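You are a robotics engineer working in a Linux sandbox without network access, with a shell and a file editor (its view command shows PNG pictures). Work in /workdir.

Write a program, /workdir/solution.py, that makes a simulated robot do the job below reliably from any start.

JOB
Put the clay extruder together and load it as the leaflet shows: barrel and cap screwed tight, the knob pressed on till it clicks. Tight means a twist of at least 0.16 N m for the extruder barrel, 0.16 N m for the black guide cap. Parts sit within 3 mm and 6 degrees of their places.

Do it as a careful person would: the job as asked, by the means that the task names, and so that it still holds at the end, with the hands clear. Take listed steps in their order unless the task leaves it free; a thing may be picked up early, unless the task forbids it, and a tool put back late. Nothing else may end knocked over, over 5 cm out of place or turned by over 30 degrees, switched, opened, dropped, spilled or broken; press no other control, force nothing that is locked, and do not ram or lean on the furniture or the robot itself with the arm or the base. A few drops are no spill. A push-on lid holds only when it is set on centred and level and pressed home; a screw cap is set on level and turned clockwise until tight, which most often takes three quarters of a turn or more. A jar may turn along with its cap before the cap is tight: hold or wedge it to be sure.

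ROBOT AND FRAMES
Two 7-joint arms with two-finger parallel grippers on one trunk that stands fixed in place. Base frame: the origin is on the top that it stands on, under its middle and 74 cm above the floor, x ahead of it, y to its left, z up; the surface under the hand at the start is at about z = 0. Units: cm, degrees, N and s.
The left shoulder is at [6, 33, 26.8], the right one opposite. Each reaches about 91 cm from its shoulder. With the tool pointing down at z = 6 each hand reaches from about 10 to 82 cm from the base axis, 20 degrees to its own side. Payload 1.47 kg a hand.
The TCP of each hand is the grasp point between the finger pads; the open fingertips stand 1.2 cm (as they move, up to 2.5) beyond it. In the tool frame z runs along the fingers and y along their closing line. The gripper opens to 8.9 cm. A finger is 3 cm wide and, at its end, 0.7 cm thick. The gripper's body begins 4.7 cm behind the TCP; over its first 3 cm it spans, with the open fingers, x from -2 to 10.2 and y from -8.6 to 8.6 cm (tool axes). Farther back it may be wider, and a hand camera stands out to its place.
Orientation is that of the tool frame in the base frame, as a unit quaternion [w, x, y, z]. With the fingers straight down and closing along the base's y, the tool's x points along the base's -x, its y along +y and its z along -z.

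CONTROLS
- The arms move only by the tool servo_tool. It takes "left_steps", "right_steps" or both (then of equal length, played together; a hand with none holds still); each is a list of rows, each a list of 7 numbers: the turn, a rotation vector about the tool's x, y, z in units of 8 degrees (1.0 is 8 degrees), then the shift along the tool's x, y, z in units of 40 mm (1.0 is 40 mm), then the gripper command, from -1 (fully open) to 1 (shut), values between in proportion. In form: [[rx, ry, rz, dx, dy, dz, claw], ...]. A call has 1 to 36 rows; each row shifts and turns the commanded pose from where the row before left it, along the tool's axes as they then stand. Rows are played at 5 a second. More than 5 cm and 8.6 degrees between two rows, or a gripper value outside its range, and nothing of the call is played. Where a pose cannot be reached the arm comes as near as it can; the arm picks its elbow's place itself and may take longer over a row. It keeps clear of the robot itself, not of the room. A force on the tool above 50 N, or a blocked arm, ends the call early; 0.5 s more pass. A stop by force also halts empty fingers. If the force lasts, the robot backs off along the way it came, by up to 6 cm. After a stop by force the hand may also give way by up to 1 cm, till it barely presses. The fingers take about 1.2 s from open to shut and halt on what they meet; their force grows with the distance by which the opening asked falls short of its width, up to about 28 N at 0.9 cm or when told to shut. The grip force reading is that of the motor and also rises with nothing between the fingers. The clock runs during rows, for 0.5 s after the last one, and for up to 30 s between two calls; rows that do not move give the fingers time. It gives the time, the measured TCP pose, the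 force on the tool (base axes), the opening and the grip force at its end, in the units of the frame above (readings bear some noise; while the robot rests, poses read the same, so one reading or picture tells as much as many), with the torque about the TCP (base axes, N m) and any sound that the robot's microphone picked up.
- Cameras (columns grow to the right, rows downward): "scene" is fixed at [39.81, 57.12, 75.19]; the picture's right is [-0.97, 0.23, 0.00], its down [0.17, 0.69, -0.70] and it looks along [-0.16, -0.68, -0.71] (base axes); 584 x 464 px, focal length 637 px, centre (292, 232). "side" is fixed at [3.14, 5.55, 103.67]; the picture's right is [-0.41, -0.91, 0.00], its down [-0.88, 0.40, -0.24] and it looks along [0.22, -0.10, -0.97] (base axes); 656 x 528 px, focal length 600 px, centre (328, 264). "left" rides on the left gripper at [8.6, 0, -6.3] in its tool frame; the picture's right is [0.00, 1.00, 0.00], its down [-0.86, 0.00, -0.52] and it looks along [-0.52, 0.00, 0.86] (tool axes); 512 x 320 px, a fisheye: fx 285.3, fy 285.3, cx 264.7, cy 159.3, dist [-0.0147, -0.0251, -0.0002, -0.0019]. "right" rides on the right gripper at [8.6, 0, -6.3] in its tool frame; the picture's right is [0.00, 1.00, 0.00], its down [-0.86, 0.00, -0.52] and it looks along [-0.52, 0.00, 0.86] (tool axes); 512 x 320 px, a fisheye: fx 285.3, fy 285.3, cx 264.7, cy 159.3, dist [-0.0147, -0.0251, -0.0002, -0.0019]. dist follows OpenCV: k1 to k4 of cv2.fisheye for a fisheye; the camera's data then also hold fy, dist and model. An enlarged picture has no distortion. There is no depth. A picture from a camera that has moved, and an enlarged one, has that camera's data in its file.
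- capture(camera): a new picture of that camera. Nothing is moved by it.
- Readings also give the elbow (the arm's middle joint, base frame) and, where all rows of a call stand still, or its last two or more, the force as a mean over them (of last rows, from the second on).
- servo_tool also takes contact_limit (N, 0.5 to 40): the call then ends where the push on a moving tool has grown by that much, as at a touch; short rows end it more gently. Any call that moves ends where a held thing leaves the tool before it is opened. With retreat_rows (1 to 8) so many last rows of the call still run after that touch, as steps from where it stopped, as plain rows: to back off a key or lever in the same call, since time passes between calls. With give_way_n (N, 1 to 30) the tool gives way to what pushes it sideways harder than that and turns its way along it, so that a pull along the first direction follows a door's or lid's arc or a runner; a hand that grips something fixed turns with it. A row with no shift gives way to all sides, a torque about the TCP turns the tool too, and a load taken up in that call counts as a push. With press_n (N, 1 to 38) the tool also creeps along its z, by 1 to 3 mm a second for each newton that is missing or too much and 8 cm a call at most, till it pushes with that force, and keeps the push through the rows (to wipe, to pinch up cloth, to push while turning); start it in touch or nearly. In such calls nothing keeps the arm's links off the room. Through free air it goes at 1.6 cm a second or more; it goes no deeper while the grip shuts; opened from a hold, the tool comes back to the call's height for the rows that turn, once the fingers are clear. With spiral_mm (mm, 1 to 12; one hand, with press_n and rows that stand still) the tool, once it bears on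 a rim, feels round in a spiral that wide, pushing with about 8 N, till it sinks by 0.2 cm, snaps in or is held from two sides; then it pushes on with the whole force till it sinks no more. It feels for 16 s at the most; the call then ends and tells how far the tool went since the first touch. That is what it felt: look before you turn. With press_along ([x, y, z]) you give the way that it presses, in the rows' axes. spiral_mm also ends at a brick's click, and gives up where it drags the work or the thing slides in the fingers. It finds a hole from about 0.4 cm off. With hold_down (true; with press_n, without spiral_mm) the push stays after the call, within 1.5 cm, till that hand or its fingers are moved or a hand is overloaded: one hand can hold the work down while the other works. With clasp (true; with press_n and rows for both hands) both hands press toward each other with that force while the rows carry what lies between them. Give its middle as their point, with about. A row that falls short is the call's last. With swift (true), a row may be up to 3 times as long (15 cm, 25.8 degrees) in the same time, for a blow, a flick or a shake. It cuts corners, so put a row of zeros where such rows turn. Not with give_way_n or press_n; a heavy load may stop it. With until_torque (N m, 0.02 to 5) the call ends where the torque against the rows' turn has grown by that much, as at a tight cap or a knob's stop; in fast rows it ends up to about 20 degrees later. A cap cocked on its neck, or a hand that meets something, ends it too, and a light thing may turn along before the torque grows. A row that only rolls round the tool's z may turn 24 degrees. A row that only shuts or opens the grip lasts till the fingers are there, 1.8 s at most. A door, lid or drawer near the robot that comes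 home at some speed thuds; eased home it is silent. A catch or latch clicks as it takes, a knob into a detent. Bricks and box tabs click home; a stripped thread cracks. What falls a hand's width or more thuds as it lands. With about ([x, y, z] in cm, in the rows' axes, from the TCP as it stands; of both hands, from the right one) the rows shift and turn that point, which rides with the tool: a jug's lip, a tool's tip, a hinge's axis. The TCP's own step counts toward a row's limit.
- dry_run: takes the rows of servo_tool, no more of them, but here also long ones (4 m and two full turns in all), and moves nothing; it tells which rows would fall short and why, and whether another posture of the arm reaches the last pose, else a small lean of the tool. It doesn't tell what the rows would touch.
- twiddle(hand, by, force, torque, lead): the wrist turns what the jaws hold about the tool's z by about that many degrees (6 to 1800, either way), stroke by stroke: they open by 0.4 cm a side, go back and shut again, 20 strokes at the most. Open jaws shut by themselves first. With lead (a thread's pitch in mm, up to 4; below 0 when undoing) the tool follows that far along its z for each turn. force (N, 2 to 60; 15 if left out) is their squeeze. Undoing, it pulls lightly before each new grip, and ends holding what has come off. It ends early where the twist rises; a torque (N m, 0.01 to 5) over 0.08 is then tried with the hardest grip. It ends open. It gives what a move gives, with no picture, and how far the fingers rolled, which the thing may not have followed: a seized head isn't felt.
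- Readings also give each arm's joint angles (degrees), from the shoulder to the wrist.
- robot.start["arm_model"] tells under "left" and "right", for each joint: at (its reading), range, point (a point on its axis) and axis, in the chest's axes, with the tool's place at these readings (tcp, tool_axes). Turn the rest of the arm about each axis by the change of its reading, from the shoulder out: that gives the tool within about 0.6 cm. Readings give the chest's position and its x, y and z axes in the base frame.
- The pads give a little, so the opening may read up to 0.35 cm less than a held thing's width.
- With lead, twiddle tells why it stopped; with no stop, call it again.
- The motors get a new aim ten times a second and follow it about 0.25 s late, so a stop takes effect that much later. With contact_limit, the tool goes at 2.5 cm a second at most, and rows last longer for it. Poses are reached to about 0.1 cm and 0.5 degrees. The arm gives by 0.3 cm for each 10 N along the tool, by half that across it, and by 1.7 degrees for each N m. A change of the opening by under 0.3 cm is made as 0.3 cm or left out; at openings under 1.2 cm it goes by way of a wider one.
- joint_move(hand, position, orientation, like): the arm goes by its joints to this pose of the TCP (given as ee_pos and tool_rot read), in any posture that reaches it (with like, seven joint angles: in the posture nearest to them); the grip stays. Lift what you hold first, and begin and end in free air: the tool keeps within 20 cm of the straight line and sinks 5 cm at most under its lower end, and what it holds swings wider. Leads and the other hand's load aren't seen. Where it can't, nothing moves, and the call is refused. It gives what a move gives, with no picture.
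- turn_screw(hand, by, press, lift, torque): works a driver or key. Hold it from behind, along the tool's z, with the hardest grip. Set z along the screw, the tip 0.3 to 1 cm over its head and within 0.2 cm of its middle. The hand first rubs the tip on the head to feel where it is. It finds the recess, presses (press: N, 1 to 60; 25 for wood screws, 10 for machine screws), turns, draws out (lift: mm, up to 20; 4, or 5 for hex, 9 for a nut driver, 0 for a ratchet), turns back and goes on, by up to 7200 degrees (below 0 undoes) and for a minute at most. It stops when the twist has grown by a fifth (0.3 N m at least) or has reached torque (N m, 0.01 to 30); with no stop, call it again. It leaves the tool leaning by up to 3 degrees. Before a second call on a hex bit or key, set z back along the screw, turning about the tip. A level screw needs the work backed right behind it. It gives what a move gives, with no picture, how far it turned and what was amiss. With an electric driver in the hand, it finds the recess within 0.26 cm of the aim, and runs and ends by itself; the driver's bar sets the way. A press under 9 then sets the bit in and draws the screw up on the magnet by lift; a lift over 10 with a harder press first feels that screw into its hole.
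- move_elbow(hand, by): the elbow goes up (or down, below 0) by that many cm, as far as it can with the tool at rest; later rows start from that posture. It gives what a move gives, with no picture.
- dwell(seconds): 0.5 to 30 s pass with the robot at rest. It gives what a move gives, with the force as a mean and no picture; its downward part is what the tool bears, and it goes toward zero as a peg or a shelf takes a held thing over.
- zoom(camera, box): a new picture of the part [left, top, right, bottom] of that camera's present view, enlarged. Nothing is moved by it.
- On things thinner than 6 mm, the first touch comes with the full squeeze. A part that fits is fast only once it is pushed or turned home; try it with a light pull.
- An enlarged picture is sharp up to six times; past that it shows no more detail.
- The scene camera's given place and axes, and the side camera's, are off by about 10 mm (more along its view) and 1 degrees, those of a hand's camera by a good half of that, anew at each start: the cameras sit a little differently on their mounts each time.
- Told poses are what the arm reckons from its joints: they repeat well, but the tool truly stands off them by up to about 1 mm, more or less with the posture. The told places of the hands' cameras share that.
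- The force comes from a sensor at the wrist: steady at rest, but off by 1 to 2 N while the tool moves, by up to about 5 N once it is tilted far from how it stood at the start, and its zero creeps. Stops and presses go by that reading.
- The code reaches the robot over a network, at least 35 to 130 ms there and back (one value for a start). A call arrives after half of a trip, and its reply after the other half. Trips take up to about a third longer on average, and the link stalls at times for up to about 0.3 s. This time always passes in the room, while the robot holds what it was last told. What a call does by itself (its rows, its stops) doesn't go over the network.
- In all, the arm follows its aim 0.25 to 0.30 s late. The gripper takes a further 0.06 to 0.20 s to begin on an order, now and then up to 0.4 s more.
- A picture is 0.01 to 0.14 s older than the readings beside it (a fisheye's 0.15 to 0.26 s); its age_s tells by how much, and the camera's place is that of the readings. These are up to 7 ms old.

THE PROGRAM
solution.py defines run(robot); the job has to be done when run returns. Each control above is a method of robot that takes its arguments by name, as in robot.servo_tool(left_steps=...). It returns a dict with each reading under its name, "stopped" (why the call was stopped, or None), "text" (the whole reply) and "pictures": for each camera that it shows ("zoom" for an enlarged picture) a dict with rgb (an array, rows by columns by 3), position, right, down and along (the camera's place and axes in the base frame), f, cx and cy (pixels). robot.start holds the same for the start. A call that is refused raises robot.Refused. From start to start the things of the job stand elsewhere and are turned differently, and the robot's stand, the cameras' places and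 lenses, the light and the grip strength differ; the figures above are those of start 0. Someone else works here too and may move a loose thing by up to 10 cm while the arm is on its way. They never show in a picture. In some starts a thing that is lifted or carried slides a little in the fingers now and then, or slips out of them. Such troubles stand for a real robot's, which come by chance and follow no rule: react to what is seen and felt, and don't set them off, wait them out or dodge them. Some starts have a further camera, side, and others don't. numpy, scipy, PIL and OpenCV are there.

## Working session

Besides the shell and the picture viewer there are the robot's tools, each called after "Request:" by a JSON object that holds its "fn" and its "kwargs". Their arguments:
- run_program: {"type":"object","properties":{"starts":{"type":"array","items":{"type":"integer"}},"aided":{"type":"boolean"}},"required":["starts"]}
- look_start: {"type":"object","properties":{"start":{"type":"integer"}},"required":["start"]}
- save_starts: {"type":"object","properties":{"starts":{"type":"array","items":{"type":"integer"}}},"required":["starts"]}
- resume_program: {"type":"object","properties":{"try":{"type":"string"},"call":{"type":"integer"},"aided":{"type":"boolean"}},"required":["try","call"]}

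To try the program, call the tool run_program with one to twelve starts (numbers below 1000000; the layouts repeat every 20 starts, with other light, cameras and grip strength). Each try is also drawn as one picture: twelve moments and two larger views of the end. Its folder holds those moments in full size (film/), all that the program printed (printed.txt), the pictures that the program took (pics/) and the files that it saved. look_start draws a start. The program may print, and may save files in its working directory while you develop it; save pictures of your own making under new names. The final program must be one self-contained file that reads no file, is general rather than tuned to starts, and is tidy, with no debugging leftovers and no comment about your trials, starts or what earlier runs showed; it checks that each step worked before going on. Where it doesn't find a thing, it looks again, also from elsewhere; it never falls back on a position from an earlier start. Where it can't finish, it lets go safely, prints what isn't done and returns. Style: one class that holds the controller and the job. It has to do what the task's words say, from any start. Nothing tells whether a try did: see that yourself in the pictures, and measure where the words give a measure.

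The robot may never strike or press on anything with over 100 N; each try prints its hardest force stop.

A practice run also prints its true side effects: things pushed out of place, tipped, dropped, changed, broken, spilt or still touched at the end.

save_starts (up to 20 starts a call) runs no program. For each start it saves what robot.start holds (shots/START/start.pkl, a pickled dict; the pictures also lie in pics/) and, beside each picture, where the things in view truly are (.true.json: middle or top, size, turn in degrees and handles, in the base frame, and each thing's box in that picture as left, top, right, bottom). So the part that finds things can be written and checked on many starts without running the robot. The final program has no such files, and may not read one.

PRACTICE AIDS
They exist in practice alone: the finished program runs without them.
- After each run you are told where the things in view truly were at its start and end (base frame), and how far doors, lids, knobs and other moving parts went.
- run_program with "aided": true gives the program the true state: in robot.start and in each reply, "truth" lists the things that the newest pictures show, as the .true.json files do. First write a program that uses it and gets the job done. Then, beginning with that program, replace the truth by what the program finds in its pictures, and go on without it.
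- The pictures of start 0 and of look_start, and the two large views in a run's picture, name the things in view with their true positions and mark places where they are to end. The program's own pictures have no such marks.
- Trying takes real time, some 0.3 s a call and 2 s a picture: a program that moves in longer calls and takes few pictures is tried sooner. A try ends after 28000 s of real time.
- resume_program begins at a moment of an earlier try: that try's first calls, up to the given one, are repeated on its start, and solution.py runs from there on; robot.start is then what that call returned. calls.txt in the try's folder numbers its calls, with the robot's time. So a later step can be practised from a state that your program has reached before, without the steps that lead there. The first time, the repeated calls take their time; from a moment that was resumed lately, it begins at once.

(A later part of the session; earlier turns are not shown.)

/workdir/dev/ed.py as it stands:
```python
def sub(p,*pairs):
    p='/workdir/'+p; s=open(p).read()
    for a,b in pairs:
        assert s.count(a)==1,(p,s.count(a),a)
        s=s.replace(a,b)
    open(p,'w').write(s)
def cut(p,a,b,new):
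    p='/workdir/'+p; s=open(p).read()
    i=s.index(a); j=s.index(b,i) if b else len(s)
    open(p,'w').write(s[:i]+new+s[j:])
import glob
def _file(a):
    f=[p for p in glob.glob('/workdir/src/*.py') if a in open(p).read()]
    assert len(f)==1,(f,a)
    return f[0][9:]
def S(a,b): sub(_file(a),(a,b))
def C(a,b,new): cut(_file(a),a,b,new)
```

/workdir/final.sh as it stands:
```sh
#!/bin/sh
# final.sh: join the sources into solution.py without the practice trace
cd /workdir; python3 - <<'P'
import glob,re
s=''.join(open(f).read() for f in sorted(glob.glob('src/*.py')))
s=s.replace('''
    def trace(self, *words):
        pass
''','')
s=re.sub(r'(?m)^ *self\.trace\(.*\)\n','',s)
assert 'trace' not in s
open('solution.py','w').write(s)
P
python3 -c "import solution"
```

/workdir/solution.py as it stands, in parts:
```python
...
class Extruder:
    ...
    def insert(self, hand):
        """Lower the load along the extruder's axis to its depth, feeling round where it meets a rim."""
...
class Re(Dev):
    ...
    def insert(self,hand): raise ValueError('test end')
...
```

Request:
{"fn": "run_program", "kwargs": {"starts": [115,127], "aided": true}}

```text
start 115: the program ran to its end; ended at 311 s after 182 calls; force stops 0; side effects: none; picture: runs/058_start115/film.png
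truly, at the start (base frame, cm): catch dish middle [47.6, 44.5, 0.9], turned -65.0 degrees; red die middle [43.5, 22.1, 0.7], turned 168.0 degrees; brown clay plug middle [38.4, -8.2, 1.2], turned 73.0 degrees; white clay plug middle [47.2, -11.0, 1.2], turned -122.0 degrees; plunger middle [38.0, -1.8, 3.4], turned 174.0 degrees; extruder barrel middle [15.9, 22.6, 2.5], turned 42.0 degrees; black guide cap middle [22.4, -0.7, 0.8], turned -114.0 degrees; orange palm knob middle [14.6, -3.8, 1.1], turned -121.0 degrees; clay extruder leaflet middle [63.0, 11.8, 13.3], turned -94.0 degrees; green die middle [26.5, 26.0, 0.7], turned -90.0 degrees; yellow die middle [27.5, 40.0, 0.7], turned -90.0 degrees
truly, at the end (base frame, cm): catch dish middle [30.6, 11.0, 1.7], turned 90.0 degrees; red die middle [40.0, 30.0, 0.7], turned 168.0 degrees; brown clay plug middle [38.4, -8.2, 1.2], turned 73.0 degrees; white clay plug middle [47.2, -11.0, 1.2], turned -122.0 degrees; plunger middle [38.0, -1.8, 3.4], turned 174.0 degrees; extruder barrel middle [15.9, 22.6, 2.5], turned 42.0 degrees; black guide cap middle [22.4, -0.7, 0.8], turned -114.0 degrees; orange palm knob middle [14.6, -3.8, 1.1], turned -121.0 degrees
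Once more: test failure.
Giving up: test end. Not fitted: die, barrel, brown plug, white plug, plunger, cap, knob.

start 127: the program ran to its end; ended at 308 s after 191 calls; force stops 0; side effects: none; picture: runs/058_start127/film.png
truly, at the start (base frame, cm): catch dish middle [26.4, 17.7, 0.9], turned 144.0 degrees; red die middle [11.2, -5.3, 0.7], turned 12.0 degrees; brown clay plug middle [42.5, -28.1, 1.2], turned -96.0 degrees; white clay plug middle [46.9, -42.7, 1.2], turned -115.0 degrees; plunger middle [47.7, -32.7, 3.4], turned -169.0 degrees; extruder barrel middle [24.6, -2.8, 2.5], turned 2.0 degrees; black guide cap middle [34.4, -48.8, 0.8], turned -43.0 degrees; orange palm knob middle [22.2, -41.4, 1.1], turned 27.0 degrees; clay extruder leaflet middle [55.0, 0.0, 13.3], turned -59.0 degrees; green die middle [18.0, -8.8, 0.7], turned -45.0 degrees
truly, at the end (base frame, cm): catch dish middle [31.5, -16.6, 1.7], turned 135.0 degrees; red die middle [31.1, 24.0, 0.7], turned -3.0 degrees; brown clay plug middle [42.5, -28.1, 1.2], turned -96.0 degrees; white clay plug middle [46.9, -42.7, 1.2], turned -115.0 degrees; plunger middle [47.7, -32.7, 3.4], turned -169.0 degrees; extruder barrel middle [24.6, -2.8, 2.5], turned 2.0 degrees; black guide cap middle [34.4, -48.8, 0.8], turned -43.0 degrees; orange palm knob middle [22.2, -41.4, 1.1], turned 27.0 degrees
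Once more: test failure.
Giving up: test end. Not fitted: die, barrel, brown plug, white plug, plunger, cap, knob.
```

```bash
cd /workdir && ./final.sh && grep -n -i "truth\|pickle\|open(\|trace\|debug\|trial" solution.py; md5sum solution.py; cp solution.py tmp/final_1.py
```

```text
0f975eacee99507098c4b2013316741f  solution.py
```

Request:
{"fn": "run_program", "kwargs": {"starts": [2000,2001,2002,2003,2004,2005,2006,2007,2008,2009], "aided": false}}

```text
start 2000: the program ran to its end; ended at 802 s after 342 calls; force stops 0; side effects: none; picture: runs/059_start2000/film.png
truly, at the start (base frame, cm): catch dish middle [37.3, 8.9, 0.9], turned -112.0 degrees; red die middle [13.4, -1.9, 0.7], turned 41.0 degrees; brown clay plug middle [44.9, -19.8, 1.2], turned -171.0 degrees; white clay plug middle [20.6, 2.8, 1.2], turned -40.0 degrees; plunger middle [38.3, -15.2, 3.4], turned 167.0 degrees; extruder barrel middle [6.5, 20.8, 2.5], turned -11.0 degrees; black guide cap middle [38.1, -28.6, 0.8], turned 108.0 degrees; orange palm knob middle [22.8, -42.7, 1.1], turned 57.0 degrees; green die middle [26.5, 11.0, 0.7], turned -90.0 degrees; clay extruder leaflet middle [61.1, -0.9, 13.3], turned -84.0 degrees; yellow die middle [27.5, 25.0, 0.7], turned -90.0 degrees
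truly, at the end (base frame, cm): catch dish middle [30.6, -4.0, 1.7], turned -90.0 degrees; brown clay plug middle [32.5, -4.0, 8.9], turned -169.0 degrees; white clay plug middle [32.5, -3.9, 11.3], turned -40.0 degrees; plunger middle [32.5, -3.9, 15.9], turned 169.0 degrees; extruder barrel middle [32.5, -4.0, 10.0], turned -53.0 degrees; black guide cap middle [32.5, -4.0, 14.0], turned 114.0 degrees; orange palm knob middle [32.5, -3.9, 19.6], turned 117.0 degrees
Once more: the right hand was stopped in row 8 (right hand): the held thing left the tool; the commanded pose is now the measured one.
The extruder is put together and loaded.

start 2001: the program ran to its end; ended at 671 s after 284 calls; force stops 0; side effects: none; picture: runs/059_start2001/film.png
truly, at the start (base frame, cm): catch dish middle [44.2, 23.4, 0.9], turned -174.0 degrees; red die middle [27.3, 0.3, 0.7], turned 161.0 degrees; brown clay plug middle [15.6, 4.3, 1.2], turned -47.0 degrees; white clay plug middle [23.2, -29.0, 1.2], turned -95.0 degrees; plunger middle [26.7, -19.3, 3.4], turned 105.0 degrees; extruder barrel middle [43.2, 2.9, 2.5], turned -91.0 degrees; black guide cap middle [41.3, -31.8, 0.8], turned 56.0 degrees; orange palm knob middle [42.0, -16.8, 1.1], turned -157.0 degrees; green die middle [26.5, 6.0, 0.7], turned -90.0 degrees; clay extruder leaflet middle [63.2, -13.5, 13.3], turned -94.0 degrees; yellow die middle [27.5, 20.0, 0.7], turned -90.0 degrees
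truly, at the end (base frame, cm): catch dish middle [30.6, -9.0, 1.7], turned 90.0 degrees; red die middle [32.5, -9.0, 7.0], turned -180.0 degrees; brown clay plug middle [32.6, -9.0, 8.9], turned -23.0 degrees; white clay plug middle [32.5, -9.0, 11.3], turned -45.0 degrees; plunger middle [32.5, -9.0, 15.9], turned 105.0 degrees; extruder barrel middle [32.5, -9.0, 10.0], turned -58.0 degrees; black guide cap middle [32.5, -9.0, 14.0], turned 106.0 degrees; orange palm knob middle [32.5, -9.0, 19.6], turned -82.0 degrees
The extruder is put together and loaded.

start 2002: the program ran to its end; ended at 790 s after 328 calls; force stops 0; side effects: none; picture: runs/059_start2002/film.png
truly, at the start (base frame, cm): catch dish middle [44.5, 31.7, 0.9], turned -19.0 degrees; red die middle [33.3, 5.3, 0.7], turned -33.0 degrees; brown clay plug middle [32.4, -38.7, 1.2], turned 87.0 degrees; white clay plug middle [43.1, -9.2, 1.2], turned -100.0 degrees; plunger middle [26.9, -41.7, 3.4], turned 102.0 degrees; extruder barrel middle [42.4, 16.8, 2.5], turned 5.0 degrees; black guide cap middle [34.8, -21.5, 0.8], turned -156.0 degrees; orange palm knob middle [17.0, -14.5, 1.1], turned 102.0 degrees; clay extruder leaflet middle [59.2, -1.1, 13.3], turned -90.0 degrees; green die middle [26.5, 6.0, 0.7], turned -90.0 degrees; yellow die middle [27.5, 20.0, 0.7], turned -90.0 degrees
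truly, at the end (base frame, cm): catch dish middle [30.6, -9.1, 1.7], turned -90.0 degrees; red die middle [32.6, -9.0, 7.0], turned 0.0 degrees; brown clay plug middle [32.5, -9.0, 8.9], turned 99.0 degrees; white clay plug middle [32.5, -8.9, 11.3], turned -53.0 degrees; plunger middle [32.5, -9.0, 15.9], turned 120.0 degrees; extruder barrel middle [32.5, -9.0, 10.0], turned -136.0 degrees; black guide cap middle [32.5, -9.0, 14.0], turned -117.0 degrees; orange palm knob middle [32.5, -9.0, 19.6], turned 101.0 degrees
Once more: the plunger stops 0.3 cm too high.
The extruder is put together and loaded.

start 2003: the program ran to its end; ended at 943 s after 404 calls; force stops 0; side effects: none; picture: runs/059_start2003/film.png
truly, at the start (base frame, cm): catch dish middle [14.3, 20.1, 0.9], turned 22.0 degrees; red die middle [40.3, -4.5, 0.7], turned 89.0 degrees; brown clay plug middle [44.4, 12.9, 1.2], turned -22.0 degrees; white clay plug middle [21.6, -2.2, 1.2], turned 90.0 degrees; plunger middle [17.3, -10.9, 3.4], turned 125.0 degrees; extruder barrel middle [41.0, 31.2, 2.5], turned 0.0 degrees; black guide cap middle [12.6, 6.9, 0.8], turned -111.0 degrees; orange palm knob middle [42.1, -19.0, 1.1], turned -132.0 degrees; yellow die middle [27.5, 35.0, 0.7], turned -90.0 degrees; green die middle [26.5, 21.0, 0.7], turned -90.0 degrees; clay extruder leaflet middle [63.6, 7.0, 13.3], turned -89.0 degrees
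truly, at the end (base frame, cm): catch dish middle [30.6, 6.0, 1.7], turned -90.0 degrees; red die middle [32.5, 6.0, 7.0], turned -180.0 degrees; brown clay plug middle [32.5, 6.1, 8.9], turned -24.0 degrees; white clay plug middle [32.5, 6.0, 11.3], turned 75.0 degrees; plunger middle [32.5, 6.0, 15.9], turned 120.0 degrees; extruder barrel middle [32.5, 6.0, 10.0], turned -171.0 degrees; black guide cap middle [32.5, 6.0, 14.0], turned -98.0 degrees; orange palm knob middle [32.5, 6.0, 19.6], turned -113.0 degrees
Once more: the right arm was stopped: stopped (right hand): the held thing left the tool; the commanded pose is now the measured one.
Once more: the knob has slipped out.
Once more: the right hand was stopped in row 7 (right hand): the held thing left the tool; the commanded pose is now the measured one.
The extruder is put together and loaded.

start 2004: the program ran to its end; ended at 684 s after 292 calls; force stops 0; side effects: none; picture: runs/059_start2004/film.png
truly, at the start (base frame, cm): catch dish middle [48.3, 29.0, 0.9], turned 101.0 degrees; red die middle [16.1, 10.4, 0.7], turned -37.0 degrees; brown clay plug middle [44.2, 2.0, 1.2], turned -145.0 degrees; white clay plug middle [43.4, -24.3, 1.2], turned -82.0 degrees; plunger middle [43.3, -5.4, 3.4], turned 16.0 degrees; extruder barrel middle [34.8, 16.4, 2.5], turned -118.0 degrees; black guide cap middle [22.9, -23.6, 0.8], turned 52.0 degrees; orange palm knob middle [44.4, -17.8, 1.1], turned 94.0 degrees; green die middle [26.5, 16.0, 0.7], turned -90.0 degrees; clay extruder leaflet middle [58.1, -6.8, 13.3], turned -90.0 degrees; yellow die middle [27.5, 30.0, 0.7], turned -90.0 degrees
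truly, at the end (base frame, cm): catch dish middle [30.6, 1.0, 1.7], turned -90.0 degrees; brown clay plug middle [32.6, 1.0, 8.9], turned 171.0 degrees; plunger middle [32.5, 1.0, 15.9], turned 15.0 degrees; extruder barrel middle [32.5, 1.0, 10.0], turned -115.0 degrees; black guide cap middle [32.5, 1.0, 14.0], turned 69.0 degrees; orange palm knob middle [32.5, 1.0, 19.6], turned 94.0 degrees
The extruder is put together and loaded.

start 2005: the program ran to its end; ended at 802 s after 350 calls; force stops 0; side effects: none; picture: runs/059_start2005/film.png
truly, at the start (base frame, cm): catch dish middle [36.2, 27.9, 0.9], turned 153.0 degrees; red die middle [21.0, 11.0, 0.7], turned 100.0 degrees; brown clay plug middle [15.6, -26.4, 1.2], turned -179.0 degrees; white clay plug middle [31.2, -21.3, 1.2], turned -171.0 degrees; plunger middle [33.3, 18.4, 3.4], turned 88.0 degrees; extruder barrel middle [36.1, 41.8, 2.5], turned 92.0 degrees; black guide cap middle [30.2, -5.9, 0.8], turned 67.0 degrees; orange palm knob middle [40.6, -2.8, 1.1], turned -44.0 degrees; clay extruder leaflet middle [57.6, 13.6, 13.3], turned -88.0 degrees; green die middle [26.5, 21.0, 0.7], turned -90.0 degrees; yellow die middle [27.5, 35.0, 0.7], turned -90.0 degrees; stoneware crock middle [67.0, -43.0, 5.0], turned -90.0 degrees
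truly, at the end (base frame, cm): catch dish middle [30.6, 5.9, 1.7], turned 90.0 degrees; red die middle [32.5, 6.0, 7.0], turned 90.0 degrees; white clay plug middle [32.5, 6.1, 11.3], turned -170.0 degrees; plunger middle [32.5, 6.0, 15.9], turned 89.0 degrees; extruder barrel middle [32.5, 6.0, 10.0], turned -67.0 degrees; black guide cap middle [32.5, 6.0, 14.0], turned 65.0 degrees; orange palm knob middle [32.5, 6.0, 19.6], turned -134.0 degrees
Once more: the cap is not under the hand.
The extruder is put together and loaded.

start 2006: the program ran to its end; ended at 759 s after 329 calls; force stops 0; side effects: none; picture: runs/059_start2006/film.png
truly, at the start (base frame, cm): catch dish middle [42.0, 32.0, 0.9], turned 39.0 degrees; red die middle [21.3, -7.8, 0.7], turned -44.0 degrees; brown clay plug middle [17.4, 9.1, 1.2], turned 79.0 degrees; white clay plug middle [39.8, -18.0, 1.2], turned 106.0 degrees; plunger middle [42.9, 5.3, 3.4], turned 100.0 degrees; extruder barrel middle [18.8, 22.0, 2.5], turned -7.0 degrees; black guide cap middle [31.4, -23.9, 0.8], turned -149.0 degrees; orange palm knob middle [17.7, -20.9, 1.1], turned -60.0 degrees; clay extruder leaflet middle [61.8, -8.5, 13.3], turned -78.0 degrees; green die middle [26.5, 16.0, 0.7], turned -90.0 degrees; yellow die middle [27.5, 30.0, 0.7], turned -90.0 degrees
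truly, at the end (base frame, cm): catch dish middle [30.6, 1.0, 1.7], turned -90.0 degrees; red die middle [32.5, 1.0, 7.0], turned 0.0 degrees; brown clay plug middle [32.5, 1.0, 8.9], turned 85.0 degrees; white clay plug middle [32.4, 1.0, 11.3], turned 116.0 degrees; plunger middle [32.5, 1.0, 15.9], turned 115.0 degrees; extruder barrel middle [32.5, 1.0, 10.0], turned 175.0 degrees; black guide cap middle [32.5, 1.0, 14.0], turned -144.0 degrees; orange palm knob middle [32.5, 1.0, 19.6], turned -31.0 degrees
The extruder is put together and loaded.

start 2007: the program ran to its end; ended at 727 s after 317 calls; force stops 0; side effects: none; picture: runs/059_start2007/film.png
truly, at the start (base frame, cm): catch dish middle [26.4, 17.7, 0.9], turned 144.0 degrees; red die middle [11.2, -5.3, 0.7], turned 12.0 degrees; brown clay plug middle [42.5, -28.1, 1.2], turned -96.0 degrees; white clay plug middle [46.9, -42.7, 1.2], turned -115.0 degrees; plunger middle [47.7, -32.7, 3.4], turned -169.0 degrees; extruder barrel middle [24.6, -2.8, 2.5], turned 2.0 degrees; black guide cap middle [34.4, -48.8, 0.8], turned -43.0 degrees; orange palm knob middle [22.2, -41.4, 1.1], turned 27.0 degrees; clay extruder leaflet middle [55.0, 0.0, 13.3], turned -59.0 degrees; green die middle [18.0, -8.8, 0.7], turned -45.0 degrees
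truly, at the end (base frame, cm): catch dish middle [31.5, -16.6, 1.7], turned -44.0 degrees; red die middle [32.9, -15.2, 7.0], turned -45.0 degrees; brown clay plug middle [32.8, -15.2, 8.9], turned -170.0 degrees; white clay plug middle [32.8, -15.2, 11.3], turned -55.0 degrees; plunger middle [32.9, -15.2, 15.9], turned -119.0 degrees; extruder barrel middle [32.9, -15.2, 10.0], turned -70.0 degrees; black guide cap middle [32.9, -15.2, 14.0], turned 26.0 degrees; orange palm knob middle [32.9, -15.2, 19.6], turned 88.0 degrees
The extruder is put together and loaded.

start 2008: the program ran to its end; ended at 868 s after 376 calls; force stops 0; side effects: none; picture: runs/059_start2008/film.png
truly, at the start (base frame, cm): catch dish middle [46.0, 30.5, 0.9], turned -71.0 degrees; red die middle [17.0, 7.4, 0.7], turned -114.0 degrees; brown clay plug middle [17.6, -4.3, 1.2], turned 111.0 degrees; white clay plug middle [36.3, -29.1, 1.2], turned 13.0 degrees; plunger middle [18.9, -26.6, 3.4], turned -132.0 degrees; extruder barrel middle [39.9, -7.9, 2.5], turned -30.0 degrees; black guide cap middle [42.5, 7.7, 0.8], turned 113.0 degrees; orange palm knob middle [28.7, -11.4, 1.1], turned 28.0 degrees; green die middle [26.5, 16.0, 0.7], turned -90.0 degrees; yellow die middle [27.5, 30.0, 0.7], turned -90.0 degrees; clay extruder leaflet middle [60.3, -11.6, 13.3], turned -84.0 degrees
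truly, at the end (base frame, cm): catch dish middle [30.6, 1.1, 1.7], turned 90.0 degrees; red die middle [32.6, 1.1, 7.0], turned -90.0 degrees; brown clay plug middle [32.5, 1.1, 8.9], turned 99.0 degrees; white clay plug middle [32.5, 1.0, 11.3], turned -10.0 degrees; plunger middle [32.5, 1.0, 15.9], turned -101.0 degrees; extruder barrel middle [32.5, 1.0, 10.0], turned 178.0 degrees; black guide cap middle [32.5, 1.0, 14.0], turned 117.0 degrees; orange palm knob middle [32.5, 1.0, 19.6], turned 28.0 degrees
Once more: the white plug is not under the hand.
The extruder is put together and loaded.

start 2009: the program ran to its end; ended at 841 s after 359 calls; force stops 0; side effects: none; picture: runs/059_start2009/film.png
truly, at the start (base frame, cm): catch dish middle [22.7, 31.9, 0.9], turned 56.0 degrees; red die middle [36.9, -2.7, 0.7], turned -39.0 degrees; brown clay plug middle [11.3, 2.2, 1.2], turned 177.0 degrees; white clay plug middle [20.0, -36.9, 1.2], turned -168.0 degrees; plunger middle [35.3, -21.2, 3.4], turned -58.0 degrees; extruder barrel middle [36.3, 9.2, 2.5], turned 13.0 degrees; black guide cap middle [32.0, -32.1, 0.8], turned 46.0 degrees; orange palm knob middle [6.0, -15.8, 1.1], turned -138.0 degrees; clay extruder leaflet middle [56.7, -9.3, 13.3], turned -85.0 degrees; green die middle [21.5, 6.0, 0.7], turned -90.0 degrees; yellow die middle [22.5, 20.0, 0.7], turned -90.0 degrees
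truly, at the end (base frame, cm): catch dish middle [25.6, -9.0, 1.7], turned -90.0 degrees; red die middle [27.5, -9.0, 7.0], turned -90.0 degrees; brown clay plug middle [27.5, -9.0, 8.9], turned -154.0 degrees; white clay plug middle [27.5, -8.9, 11.3], turned -172.0 degrees; plunger middle [27.5, -9.0, 15.9], turned -59.0 degrees; extruder barrel middle [27.5, -9.0, 10.0], turned -56.0 degrees; black guide cap middle [27.5, -9.0, 14.0], turned 52.0 degrees; orange palm knob middle [27.5, -9.0, 19.6], turned -124.0 degrees
The extruder is put together and loaded.
```

View /workdir/runs/059_start2004/film.png

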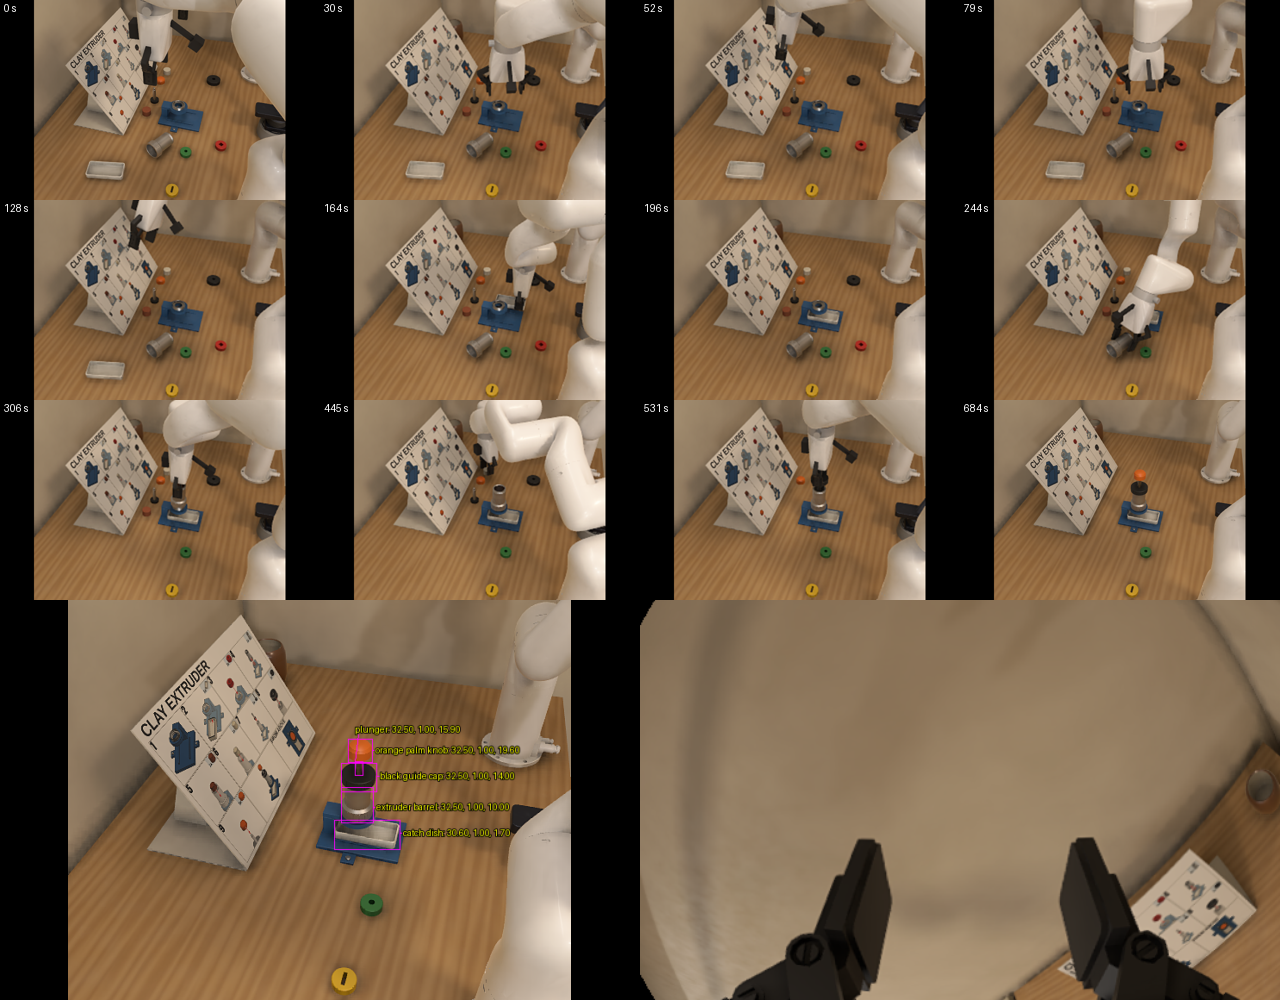

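```bash
cd /workdir && ls runs/059_start2002 runs/059_start2002/film; head -5 runs/059_start2002/calls.txt | cut -c1-250; grep -n -i "stopped\|press_n" runs/059_start2002/calls.txt | cut -c1-220 | tail -22
```

```text
runs/059_start2002:
calls.txt
film
film.png
pics
printed.txt
solution.py

runs/059_start2002/film:
00_0s.png
01_23s.png
02_49s.png
03_76s.png
04_100s.png
05_155s.png
06_212s.png
07_265s.png
08_331s.png
09_483s.png
10_637s.png
11_790s.png
1 1.1 s servo_tool
2 2.1 s servo_tool
3 3.7 s joint_move
4 5.1 s joint_move
5 6.2 s joint_move
```

```bash
cd /workdir && cat > tmp/e.py <<'E'
import sys; sys.path.insert(0,'dev')
from ed import *
S('''f"the {hand} arm was stopped: {stopped}"''','''f"the {hand} arm was {stopped}"''')
S('''        """For each set of spheres, its distance from each obstacle but the hand's own arm."""
''','''        """For each set of spheres, its distance from each obstacle but the hand's own arm.

        The table and what stands on it come first; the last three are the walls, the leaflet and the other arm.
        """
''')
E
python3 tmp/e.py; ./final.sh; diff tmp/final_1.py solution.py; awk 'length>120' solution.py; grep -n "#" solution.py | grep -v "# ----" | cut -c1-150 | tail -32; cp solution.py tmp/final_2.py
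```

```text
386c386,389
<         """For each set of spheres, its distance from each obstacle but the hand's own arm."""
---
>         """For each set of spheres, its distance from each obstacle but the hand's own arm.
> 
>         The table and what stands on it come first; the last three are the walls, the leaflet and the other arm.
>         """
606c609
<                     raise Trouble(f"the {hand} arm was stopped: {stopped}")
---
>                     raise Trouble(f"the {hand} arm was {stopped}")
199:# Colours as (red less green, blue less green, brightness), in logarithms and against the table's wood.
207:# Where each hand looks from above, as (hand, x, y, yaw).
218:        self.state = robot.start  # the newest readings
221:        self.claws = {hand: -1.0 for hand in HANDS}  # the standing gripper commands
222:        self.aims = {hand: self.tool(hand) for hand in HANDS}  # the standing pose commands
223:        self.loads = {hand: None for hand in HANDS}  # what each hand holds, and how
224:        self.busy = None  # the hand that works while the other one is folded away
225:        self.balked = {hand: [] for hand in HANDS}  # poses that an arm would not take
230:        self.stands = {}  # the stand's pose as each arm reckons it
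231:        self.things = {}  # the poses of the loose things
232:        self.parted = {}  # where each thing last left the fingers
233:        self.fitted = {}  # the poses of the parts that are in place
234:        # Discs (x, y, radius) in which no wall can stand: under the robot, and round the things.
349:        if "feet" not in skip:  # the berth that the robot keeps round its arms' feet
436:            for weights in ((0, 0, 0, 1), (4, 4, 4, 1)):  # the same place, and there the same turn too
448:            room = np.minimum(room, joints[:, 3] - 25)  # a stretched elbow steers badly
868:        if name == "barrel" and (alike & inside).any():  # its walls mirror the wood, and its bore is dark
1010:            return quality + 0.15 * colour - 0.3 * (abs(gap) > 0.5), at  # it has to rest on something
1013:        if name == "dish":  # its long sides fit wherever along them it stands
1024:            if at is not None and name in self.things:  # it takes a good match near by to overrule what is known
1169:        if name == "die" and at[2, 2] > 0.8:  # its hole may be turned any way
1171:        elif name == "dish" or abs(at[2, 2]) < 0.3:  # its long sides fit wherever along them it lies
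1265:        if name == "dish":  # it reaches away from the camera, which then stays clear of the stand
1284:            end = -3.6 * (name == "dish")  # the end that stays clear of the stand's ring
1293:            if topward:  # the fingertips also have to clear what it is stood on
1357:        if at[2, 2] < -0.8:  # only a slanting grip can lay down what stands on its head
1363:        # Each option: the detour that it means, its leans, its hold, whether the thing is then stood or laid,
1364:        # and the room that it needs, which for the last one eats into the obstacles' margins.
1437:        miss = (np.linalg.inv(grip.tool) @ self.tool(hand))[:3, 3] * [1, 0, 1]  # the fingers centre what they grip
1659:            self.sink(hand, moved(self.aims[hand], UP * -2), 0.08, 2.5)  # the ring is in the way of lifting it
1678:            if failures % 2:  # it may not be where it is thought to be
1682:                if load and self.loads[self.busy] is load:  # this hold has failed twice
```

Request:
{"fn": "run_program", "kwargs": {"starts": [3010,3011,3012,3013,3014,3015,3016,3017,3018,3019], "aided": false}}

```text
start 3010: the program ran to its end; ended at 736 s after 307 calls; force stops 0; side effects: none; picture: runs/060_start3010/film.png
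truly, at the start (base frame, cm): catch dish middle [41.3, 14.2, 0.9], turned 154.0 degrees; red die middle [43.4, -1.2, 0.7], turned -28.0 degrees; brown clay plug middle [41.0, -12.8, 1.2], turned -79.0 degrees; white clay plug middle [25.3, -22.9, 1.2], turned 80.0 degrees; plunger middle [39.2, -20.8, 3.4], turned 155.0 degrees; extruder barrel middle [33.0, 33.2, 2.5], turned -27.0 degrees; black guide cap middle [11.7, -4.2, 0.8], turned -112.0 degrees; orange palm knob middle [17.6, -29.3, 1.1], turned -75.0 degrees; green die middle [26.5, 11.0, 0.7], turned -90.0 degrees; clay extruder leaflet middle [60.4, 5.1, 13.3], turned -83.0 degrees; yellow die middle [27.5, 25.0, 0.7], turned -90.0 degrees
truly, at the end (base frame, cm): catch dish middle [30.6, -4.0, 1.7], turned -90.0 degrees; red die middle [32.5, -4.0, 7.0], turned -90.0 degrees; brown clay plug middle [32.5, -4.1, 8.9], turned -171.0 degrees; white clay plug middle [32.6, -4.0, 11.3], turned 81.0 degrees; plunger middle [32.5, -4.0, 15.9], turned 154.0 degrees; extruder barrel middle [32.5, -4.0, 10.0], turned -24.0 degrees; black guide cap middle [32.5, -4.0, 14.0], turned 148.0 degrees; orange palm knob middle [32.5, -4.0, 19.6], turned -45.0 degrees
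Once more: the dish is not under the hand.
The extruder is put together and loaded.

start 3011: the program ran to its end; ended at 715 s after 301 calls; force stops 0; side effects: none; picture: runs/060_start3011/film.png
truly, at the start (base frame, cm): catch dish middle [41.2, 38.4, 0.9], turned 35.0 degrees; red die middle [11.4, 25.3, 0.7], turned 122.0 degrees; brown clay plug middle [49.9, 1.7, 1.2], turned 106.0 degrees; white clay plug middle [41.0, -14.5, 1.2], turned -91.0 degrees; plunger middle [23.0, -3.2, 3.4], turned 16.0 degrees; extruder barrel middle [43.4, 18.6, 2.5], turned 3.0 degrees; black guide cap middle [23.2, -11.6, 0.8], turned 30.0 degrees; orange palm knob middle [31.5, -29.8, 1.1], turned -78.0 degrees; clay extruder leaflet middle [63.3, 0.8, 13.3], turned -90.0 degrees; green die middle [26.5, 21.0, 0.7], turned -90.0 degrees; yellow die middle [27.5, 35.0, 0.7], turned -90.0 degrees
truly, at the end (base frame, cm): catch dish middle [30.6, 6.1, 1.7], turned -90.0 degrees; red die middle [32.5, 6.0, 7.0], turned 90.0 degrees; brown clay plug middle [32.6, 6.0, 8.9], turned 114.0 degrees; white clay plug middle [32.5, 6.0, 11.3], turned -94.0 degrees; plunger middle [32.5, 6.0, 15.9], turned 15.0 degrees; extruder barrel middle [32.5, 6.0, 10.0], turned -88.0 degrees; black guide cap middle [32.5, 6.0, 14.0], turned 31.0 degrees; orange palm knob middle [32.5, 6.0, 19.6], turned -78.0 degrees
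The extruder is put together and loaded.

start 3012: the program ran to its end; ended at 775 s after 337 calls; force stops 0; side effects: none; picture: runs/060_start3012/film.png
truly, at the start (base frame, cm): catch dish middle [41.0, 28.6, 0.9], turned -66.0 degrees; red die middle [13.5, 11.4, 0.7], turned -39.0 degrees; brown clay plug middle [22.2, -26.5, 1.2], turned 94.0 degrees; white clay plug middle [10.3, -0.5, 1.2], turned 132.0 degrees; plunger middle [31.1, 15.1, 3.4], turned 84.0 degrees; extruder barrel middle [40.2, 2.2, 2.5], turned 95.0 degrees; black guide cap middle [25.5, -19.2, 0.8], turned -135.0 degrees; orange palm knob middle [27.2, -35.0, 1.1], turned -36.0 degrees; clay extruder leaflet middle [58.4, -3.1, 13.3], turned -99.0 degrees; green die middle [21.5, 11.0, 0.7], turned -90.0 degrees; yellow die middle [22.5, 25.0, 0.7], turned -90.0 degrees
truly, at the end (base frame, cm): catch dish middle [25.6, -3.9, 1.7], turned -90.0 degrees; red die middle [27.5, -4.0, 7.0], turned -90.0 degrees; brown clay plug middle [27.5, -4.0, 8.9], turned 144.0 degrees; white clay plug middle [27.6, -4.0, 11.3], turned 87.0 degrees; plunger middle [27.5, -4.0, 15.9], turned 83.0 degrees; extruder barrel middle [27.5, -4.0, 10.0], turned -85.0 degrees; black guide cap middle [27.5, -4.0, 14.0], turned -131.0 degrees; orange palm knob middle [27.5, -4.0, 19.6], turned -36.0 degrees
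Once more: the brown plug is not under the hand.
The extruder is put together and loaded.

start 3013: the program ran to its end; ended at 795 s after 346 calls; force stops 0; side effects: none; picture: runs/060_start3013/film.png
truly, at the start (base frame, cm): catch dish middle [27.8, 40.8, 0.9], turned 129.0 degrees; red die middle [29.0, -2.0, 0.7], turned 86.0 degrees; brown clay plug middle [14.4, -12.4, 1.2], turned 81.0 degrees; white clay plug middle [13.0, -21.2, 1.2], turned -140.0 degrees; plunger middle [6.8, 10.6, 3.4], turned 171.0 degrees; extruder barrel middle [31.4, 17.2, 2.5], turned 102.0 degrees; black guide cap middle [27.1, -13.2, 0.8], turned -40.0 degrees; orange palm knob middle [18.4, -28.9, 1.1], turned -67.0 degrees; clay extruder leaflet middle [51.2, 2.6, 13.3], turned -90.0 degrees; yellow die middle [17.5, 35.0, 0.7], turned -90.0 degrees; green die middle [16.5, 21.0, 0.7], turned -90.0 degrees
truly, at the end (base frame, cm): catch dish middle [20.6, 6.0, 1.7], turned -90.0 degrees; red die middle [22.5, 6.0, 7.0], turned 0.0 degrees; brown clay plug middle [22.5, 6.1, 8.9], turned 82.0 degrees; white clay plug middle [22.5, 6.0, 11.3], turned -123.0 degrees; plunger middle [22.5, 6.0, 15.9], turned 157.0 degrees; extruder barrel middle [22.5, 6.0, 10.0], turned -54.0 degrees; black guide cap middle [22.5, 6.0, 14.0], turned -35.0 degrees; orange palm knob middle [22.5, 6.0, 19.6], turned 51.0 degrees
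The extruder is put together and loaded.

start 3014: the program ran to its end; ended at 813 s after 340 calls; force stops 0; side effects: none; picture: runs/060_start3014/film.png
truly, at the start (base frame, cm): catch dish middle [36.9, 30.7, 0.9], turned -100.0 degrees; red die middle [17.3, -3.1, 0.7], turned -68.0 degrees; brown clay plug middle [23.2, 12.5, 1.2], turned -89.0 degrees; white clay plug middle [40.9, -41.9, 1.2], turned 179.0 degrees; plunger middle [17.1, -10.9, 3.4], turned 79.0 degrees; extruder barrel middle [20.2, -19.5, 2.5], turned -60.0 degrees; black guide cap middle [30.9, -33.9, 0.8], turned 114.0 degrees; orange palm knob middle [44.4, -33.9, 1.1], turned 55.0 degrees; clay extruder leaflet middle [54.5, -6.5, 13.3], turned -102.0 degrees; yellow die middle [27.5, 20.0, 0.7], turned -90.0 degrees; green die middle [26.5, 6.0, 0.7], turned -90.0 degrees
truly, at the end (base frame, cm): catch dish middle [30.6, -9.0, 1.7], turned -90.0 degrees; red die middle [32.5, -9.0, 7.0], turned -90.0 degrees; brown clay plug middle [32.5, -9.0, 8.9], turned -87.0 degrees; white clay plug middle [32.4, -9.0, 11.3], turned -116.0 degrees; plunger middle [32.5, -9.0, 15.9], turned 80.0 degrees; extruder barrel middle [32.5, -9.0, 10.0], turned 34.0 degrees; black guide cap middle [32.5, -9.0, 14.0], turned 121.0 degrees; orange palm knob middle [32.5, -9.0, 19.6], turned 115.0 degrees
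Once more: the die is not under the hand.
The extruder is put together and loaded.

start 3015: the program ran to its end; ended at 699 s after 291 calls; force stops 0; side effects: none; picture: runs/060_start3015/film.png
truly, at the start (base frame, cm): catch dish middle [47.6, 44.4, 0.9], turned -65.0 degrees; red die middle [43.5, 22.1, 0.7], turned 168.0 degrees; brown clay plug middle [38.4, -8.3, 1.2], turned 73.0 degrees; white clay plug middle [47.2, -11.0, 1.2], turned -122.0 degrees; plunger middle [38.0, -1.8, 3.4], turned 174.0 degrees; extruder barrel middle [15.9, 22.6, 2.5], turned 41.0 degrees; black guide cap middle [22.4, -0.7, 0.8], turned -114.0 degrees; orange palm knob middle [14.6, -3.8, 1.1], turned -121.0 degrees; green die middle [26.5, 26.0, 0.7], turned -90.0 degrees; clay extruder leaflet middle [63.0, 11.8, 13.3], turned -94.0 degrees; yellow die middle [27.5, 40.0, 0.7], turned -90.0 degrees
truly, at the end (base frame, cm): catch dish middle [30.5, 11.0, 1.7], turned 90.0 degrees; red die middle [32.5, 11.0, 7.0], turned -180.0 degrees; brown clay plug middle [32.4, 11.0, 8.9], turned 48.0 degrees; white clay plug middle [32.5, 11.1, 11.3], turned -117.0 degrees; plunger middle [32.5, 11.0, 15.9], turned 175.0 degrees; extruder barrel middle [32.5, 11.0, 10.0], turned 81.0 degrees; black guide cap middle [32.5, 11.0, 14.0], turned -110.0 degrees; orange palm knob middle [32.5, 11.0, 19.6], turned -150.0 degrees
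The extruder is put together and loaded.

start 3016: the program ran to its end; ended at 750 s after 314 calls; force stops 0; side effects: none; picture: runs/060_start3016/film.png
truly, at the start (base frame, cm): catch dish middle [46.4, 40.5, 0.9], turned 164.0 degrees; red die middle [10.3, 24.4, 0.7], turned -19.0 degrees; brown clay plug middle [39.9, 20.9, 1.2], turned 81.0 degrees; white clay plug middle [30.1, -11.0, 1.2], turned -76.0 degrees; plunger middle [44.4, -24.9, 3.4], turned 102.0 degrees; extruder barrel middle [34.5, 32.2, 2.5], turned -94.0 degrees; black guide cap middle [20.9, -32.0, 0.8], turned -10.0 degrees; orange palm knob middle [21.5, -12.6, 1.1], turned -131.0 degrees; clay extruder leaflet middle [58.4, 3.4, 13.3], turned -96.0 degrees; green die middle [26.5, 21.0, 0.7], turned -90.0 degrees; yellow die middle [27.5, 35.0, 0.7], turned -90.0 degrees; stoneware crock middle [67.0, -43.0, 5.0], turned -90.0 degrees
truly, at the end (base frame, cm): catch dish middle [30.6, 6.0, 1.7], turned 90.0 degrees; brown clay plug middle [32.6, 6.1, 8.9], turned 63.0 degrees; white clay plug middle [32.5, 6.1, 11.3], turned -74.0 degrees; plunger middle [32.5, 6.0, 15.9], turned 103.0 degrees; extruder barrel middle [32.5, 6.0, 10.0], turned 168.0 degrees; black guide cap middle [32.5, 6.0, 14.0], turned 123.0 degrees; orange palm knob middle [32.5, 6.0, 19.6], turned -130.0 degrees
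The extruder is put together and loaded.

start 3017: the program ran to its end; ended at 728 s after 307 calls; force stops 0; side effects: none; picture: runs/060_start3017/film.png
truly, at the start (base frame, cm): catch dish middle [38.4, 32.4, 0.9], turned -19.0 degrees; red die middle [35.7, 17.2, 0.7], turned -47.0 degrees; brown clay plug middle [38.0, -23.1, 1.2], turned 36.0 degrees; white clay plug middle [30.8, -22.2, 1.2], turned 51.0 degrees; plunger middle [41.0, 4.0, 3.4], turned 95.0 degrees; extruder barrel middle [18.9, -6.5, 2.5], turned 141.0 degrees; black guide cap middle [19.6, -32.8, 0.8], turned 119.0 degrees; orange palm knob middle [45.7, -32.6, 1.1], turned -2.0 degrees; clay extruder leaflet middle [61.1, -19.1, 13.3], turned -88.0 degrees; green die middle [26.5, 6.0, 0.7], turned -90.0 degrees; yellow die middle [27.5, 20.0, 0.7], turned -90.0 degrees
truly, at the end (base frame, cm): catch dish middle [30.6, -9.0, 1.7], turned -90.0 degrees; red die middle [32.5, -9.1, 7.0], turned -90.0 degrees; brown clay plug middle [32.4, -9.0, 8.9], turned 38.0 degrees; white clay plug middle [32.5, -8.9, 11.3], turned 49.0 degrees; plunger middle [32.5, -9.0, 15.9], turned 95.0 degrees; extruder barrel middle [32.5, -9.0, 10.0], turned -24.0 degrees; black guide cap middle [32.5, -9.0, 14.0], turned -107.0 degrees; orange palm knob middle [32.5, -9.0, 19.6], turned 28.0 degrees
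The extruder is put together and loaded.

start 3018: the program ran to its end; ended at 765 s after 321 calls; force stops 0; side effects: none; picture: runs/060_start3018/film.png
truly, at the start (base frame, cm): catch dish middle [28.2, 29.2, 0.9], turned 171.0 degrees; red die middle [10.1, 0.8, 0.7], turned 24.0 degrees; brown clay plug middle [36.2, -7.2, 1.2], turned -170.0 degrees; white clay plug middle [35.2, 4.5, 1.2], turned 119.0 degrees; plunger middle [14.8, -23.6, 3.4], turned -48.0 degrees; extruder barrel middle [26.9, -6.1, 2.5], turned 5.0 degrees; black guide cap middle [15.3, -11.0, 0.8], turned 174.0 degrees; orange palm knob middle [31.3, -15.1, 1.1], turned 141.0 degrees; clay extruder leaflet middle [51.7, -2.0, 13.3], turned -95.0 degrees; green die middle [16.5, 21.0, 0.7], turned -90.0 degrees; stoneware crock middle [57.0, -43.0, 5.0], turned -90.0 degrees; yellow die middle [17.5, 35.0, 0.7], turned -90.0 degrees
truly, at the end (base frame, cm): catch dish middle [20.6, 6.0, 1.7], turned -90.0 degrees; red die middle [22.5, 6.0, 7.0], turned 0.0 degrees; brown clay plug middle [22.6, 6.0, 8.9], turned -173.0 degrees; white clay plug middle [22.4, 6.0, 11.3], turned 156.0 degrees; plunger middle [22.5, 6.0, 15.9], turned 42.0 degrees; extruder barrel middle [22.5, 6.0, 10.0], turned -56.0 degrees; black guide cap middle [22.5, 6.0, 14.0], turned 177.0 degrees; orange palm knob middle [22.5, 6.0, 19.6], turned 141.0 degrees
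The extruder is put together and loaded.

start 3019: the program ran to its end; ended at 745 s after 329 calls; force stops 0; side effects: none; picture: runs/060_start3019/film.png
truly, at the start (base frame, cm): catch dish middle [40.9, 13.7, 0.9], turned -103.0 degrees; red die middle [29.8, -15.9, 0.7], turned 87.0 degrees; brown clay plug middle [44.3, -21.4, 1.2], turned -106.0 degrees; white clay plug middle [35.7, -27.7, 1.2], turned 67.0 degrees; plunger middle [11.9, -12.5, 3.4], turned -86.0 degrees; extruder barrel middle [9.9, -2.8, 2.5], turned -105.0 degrees; black guide cap middle [44.0, 0.5, 0.8], turned -9.0 degrees; orange palm knob middle [24.2, -39.6, 1.1], turned 172.0 degrees; green die middle [26.5, 11.0, 0.7], turned -90.0 degrees; yellow die middle [27.5, 25.0, 0.7], turned -90.0 degrees; clay extruder leaflet middle [60.2, -10.5, 13.3], turned -94.0 degrees
truly, at the end (base frame, cm): catch dish middle [30.6, -3.9, 1.7], turned -90.0 degrees; brown clay plug middle [32.5, -4.0, 8.9], turned -104.0 degrees; white clay plug middle [32.5, -4.0, 11.3], turned 70.0 degrees; plunger middle [32.5, -3.9, 15.9], turned -87.0 degrees; extruder barrel middle [32.5, -4.0, 10.0], turned -19.0 degrees; black guide cap middle [32.5, -4.0, 14.0], turned 15.0 degrees; orange palm knob middle [32.5, -3.9, 19.6], turned -173.0 degrees
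Once more: the white plug is not under the hand.
The extruder is put together and loaded.
```

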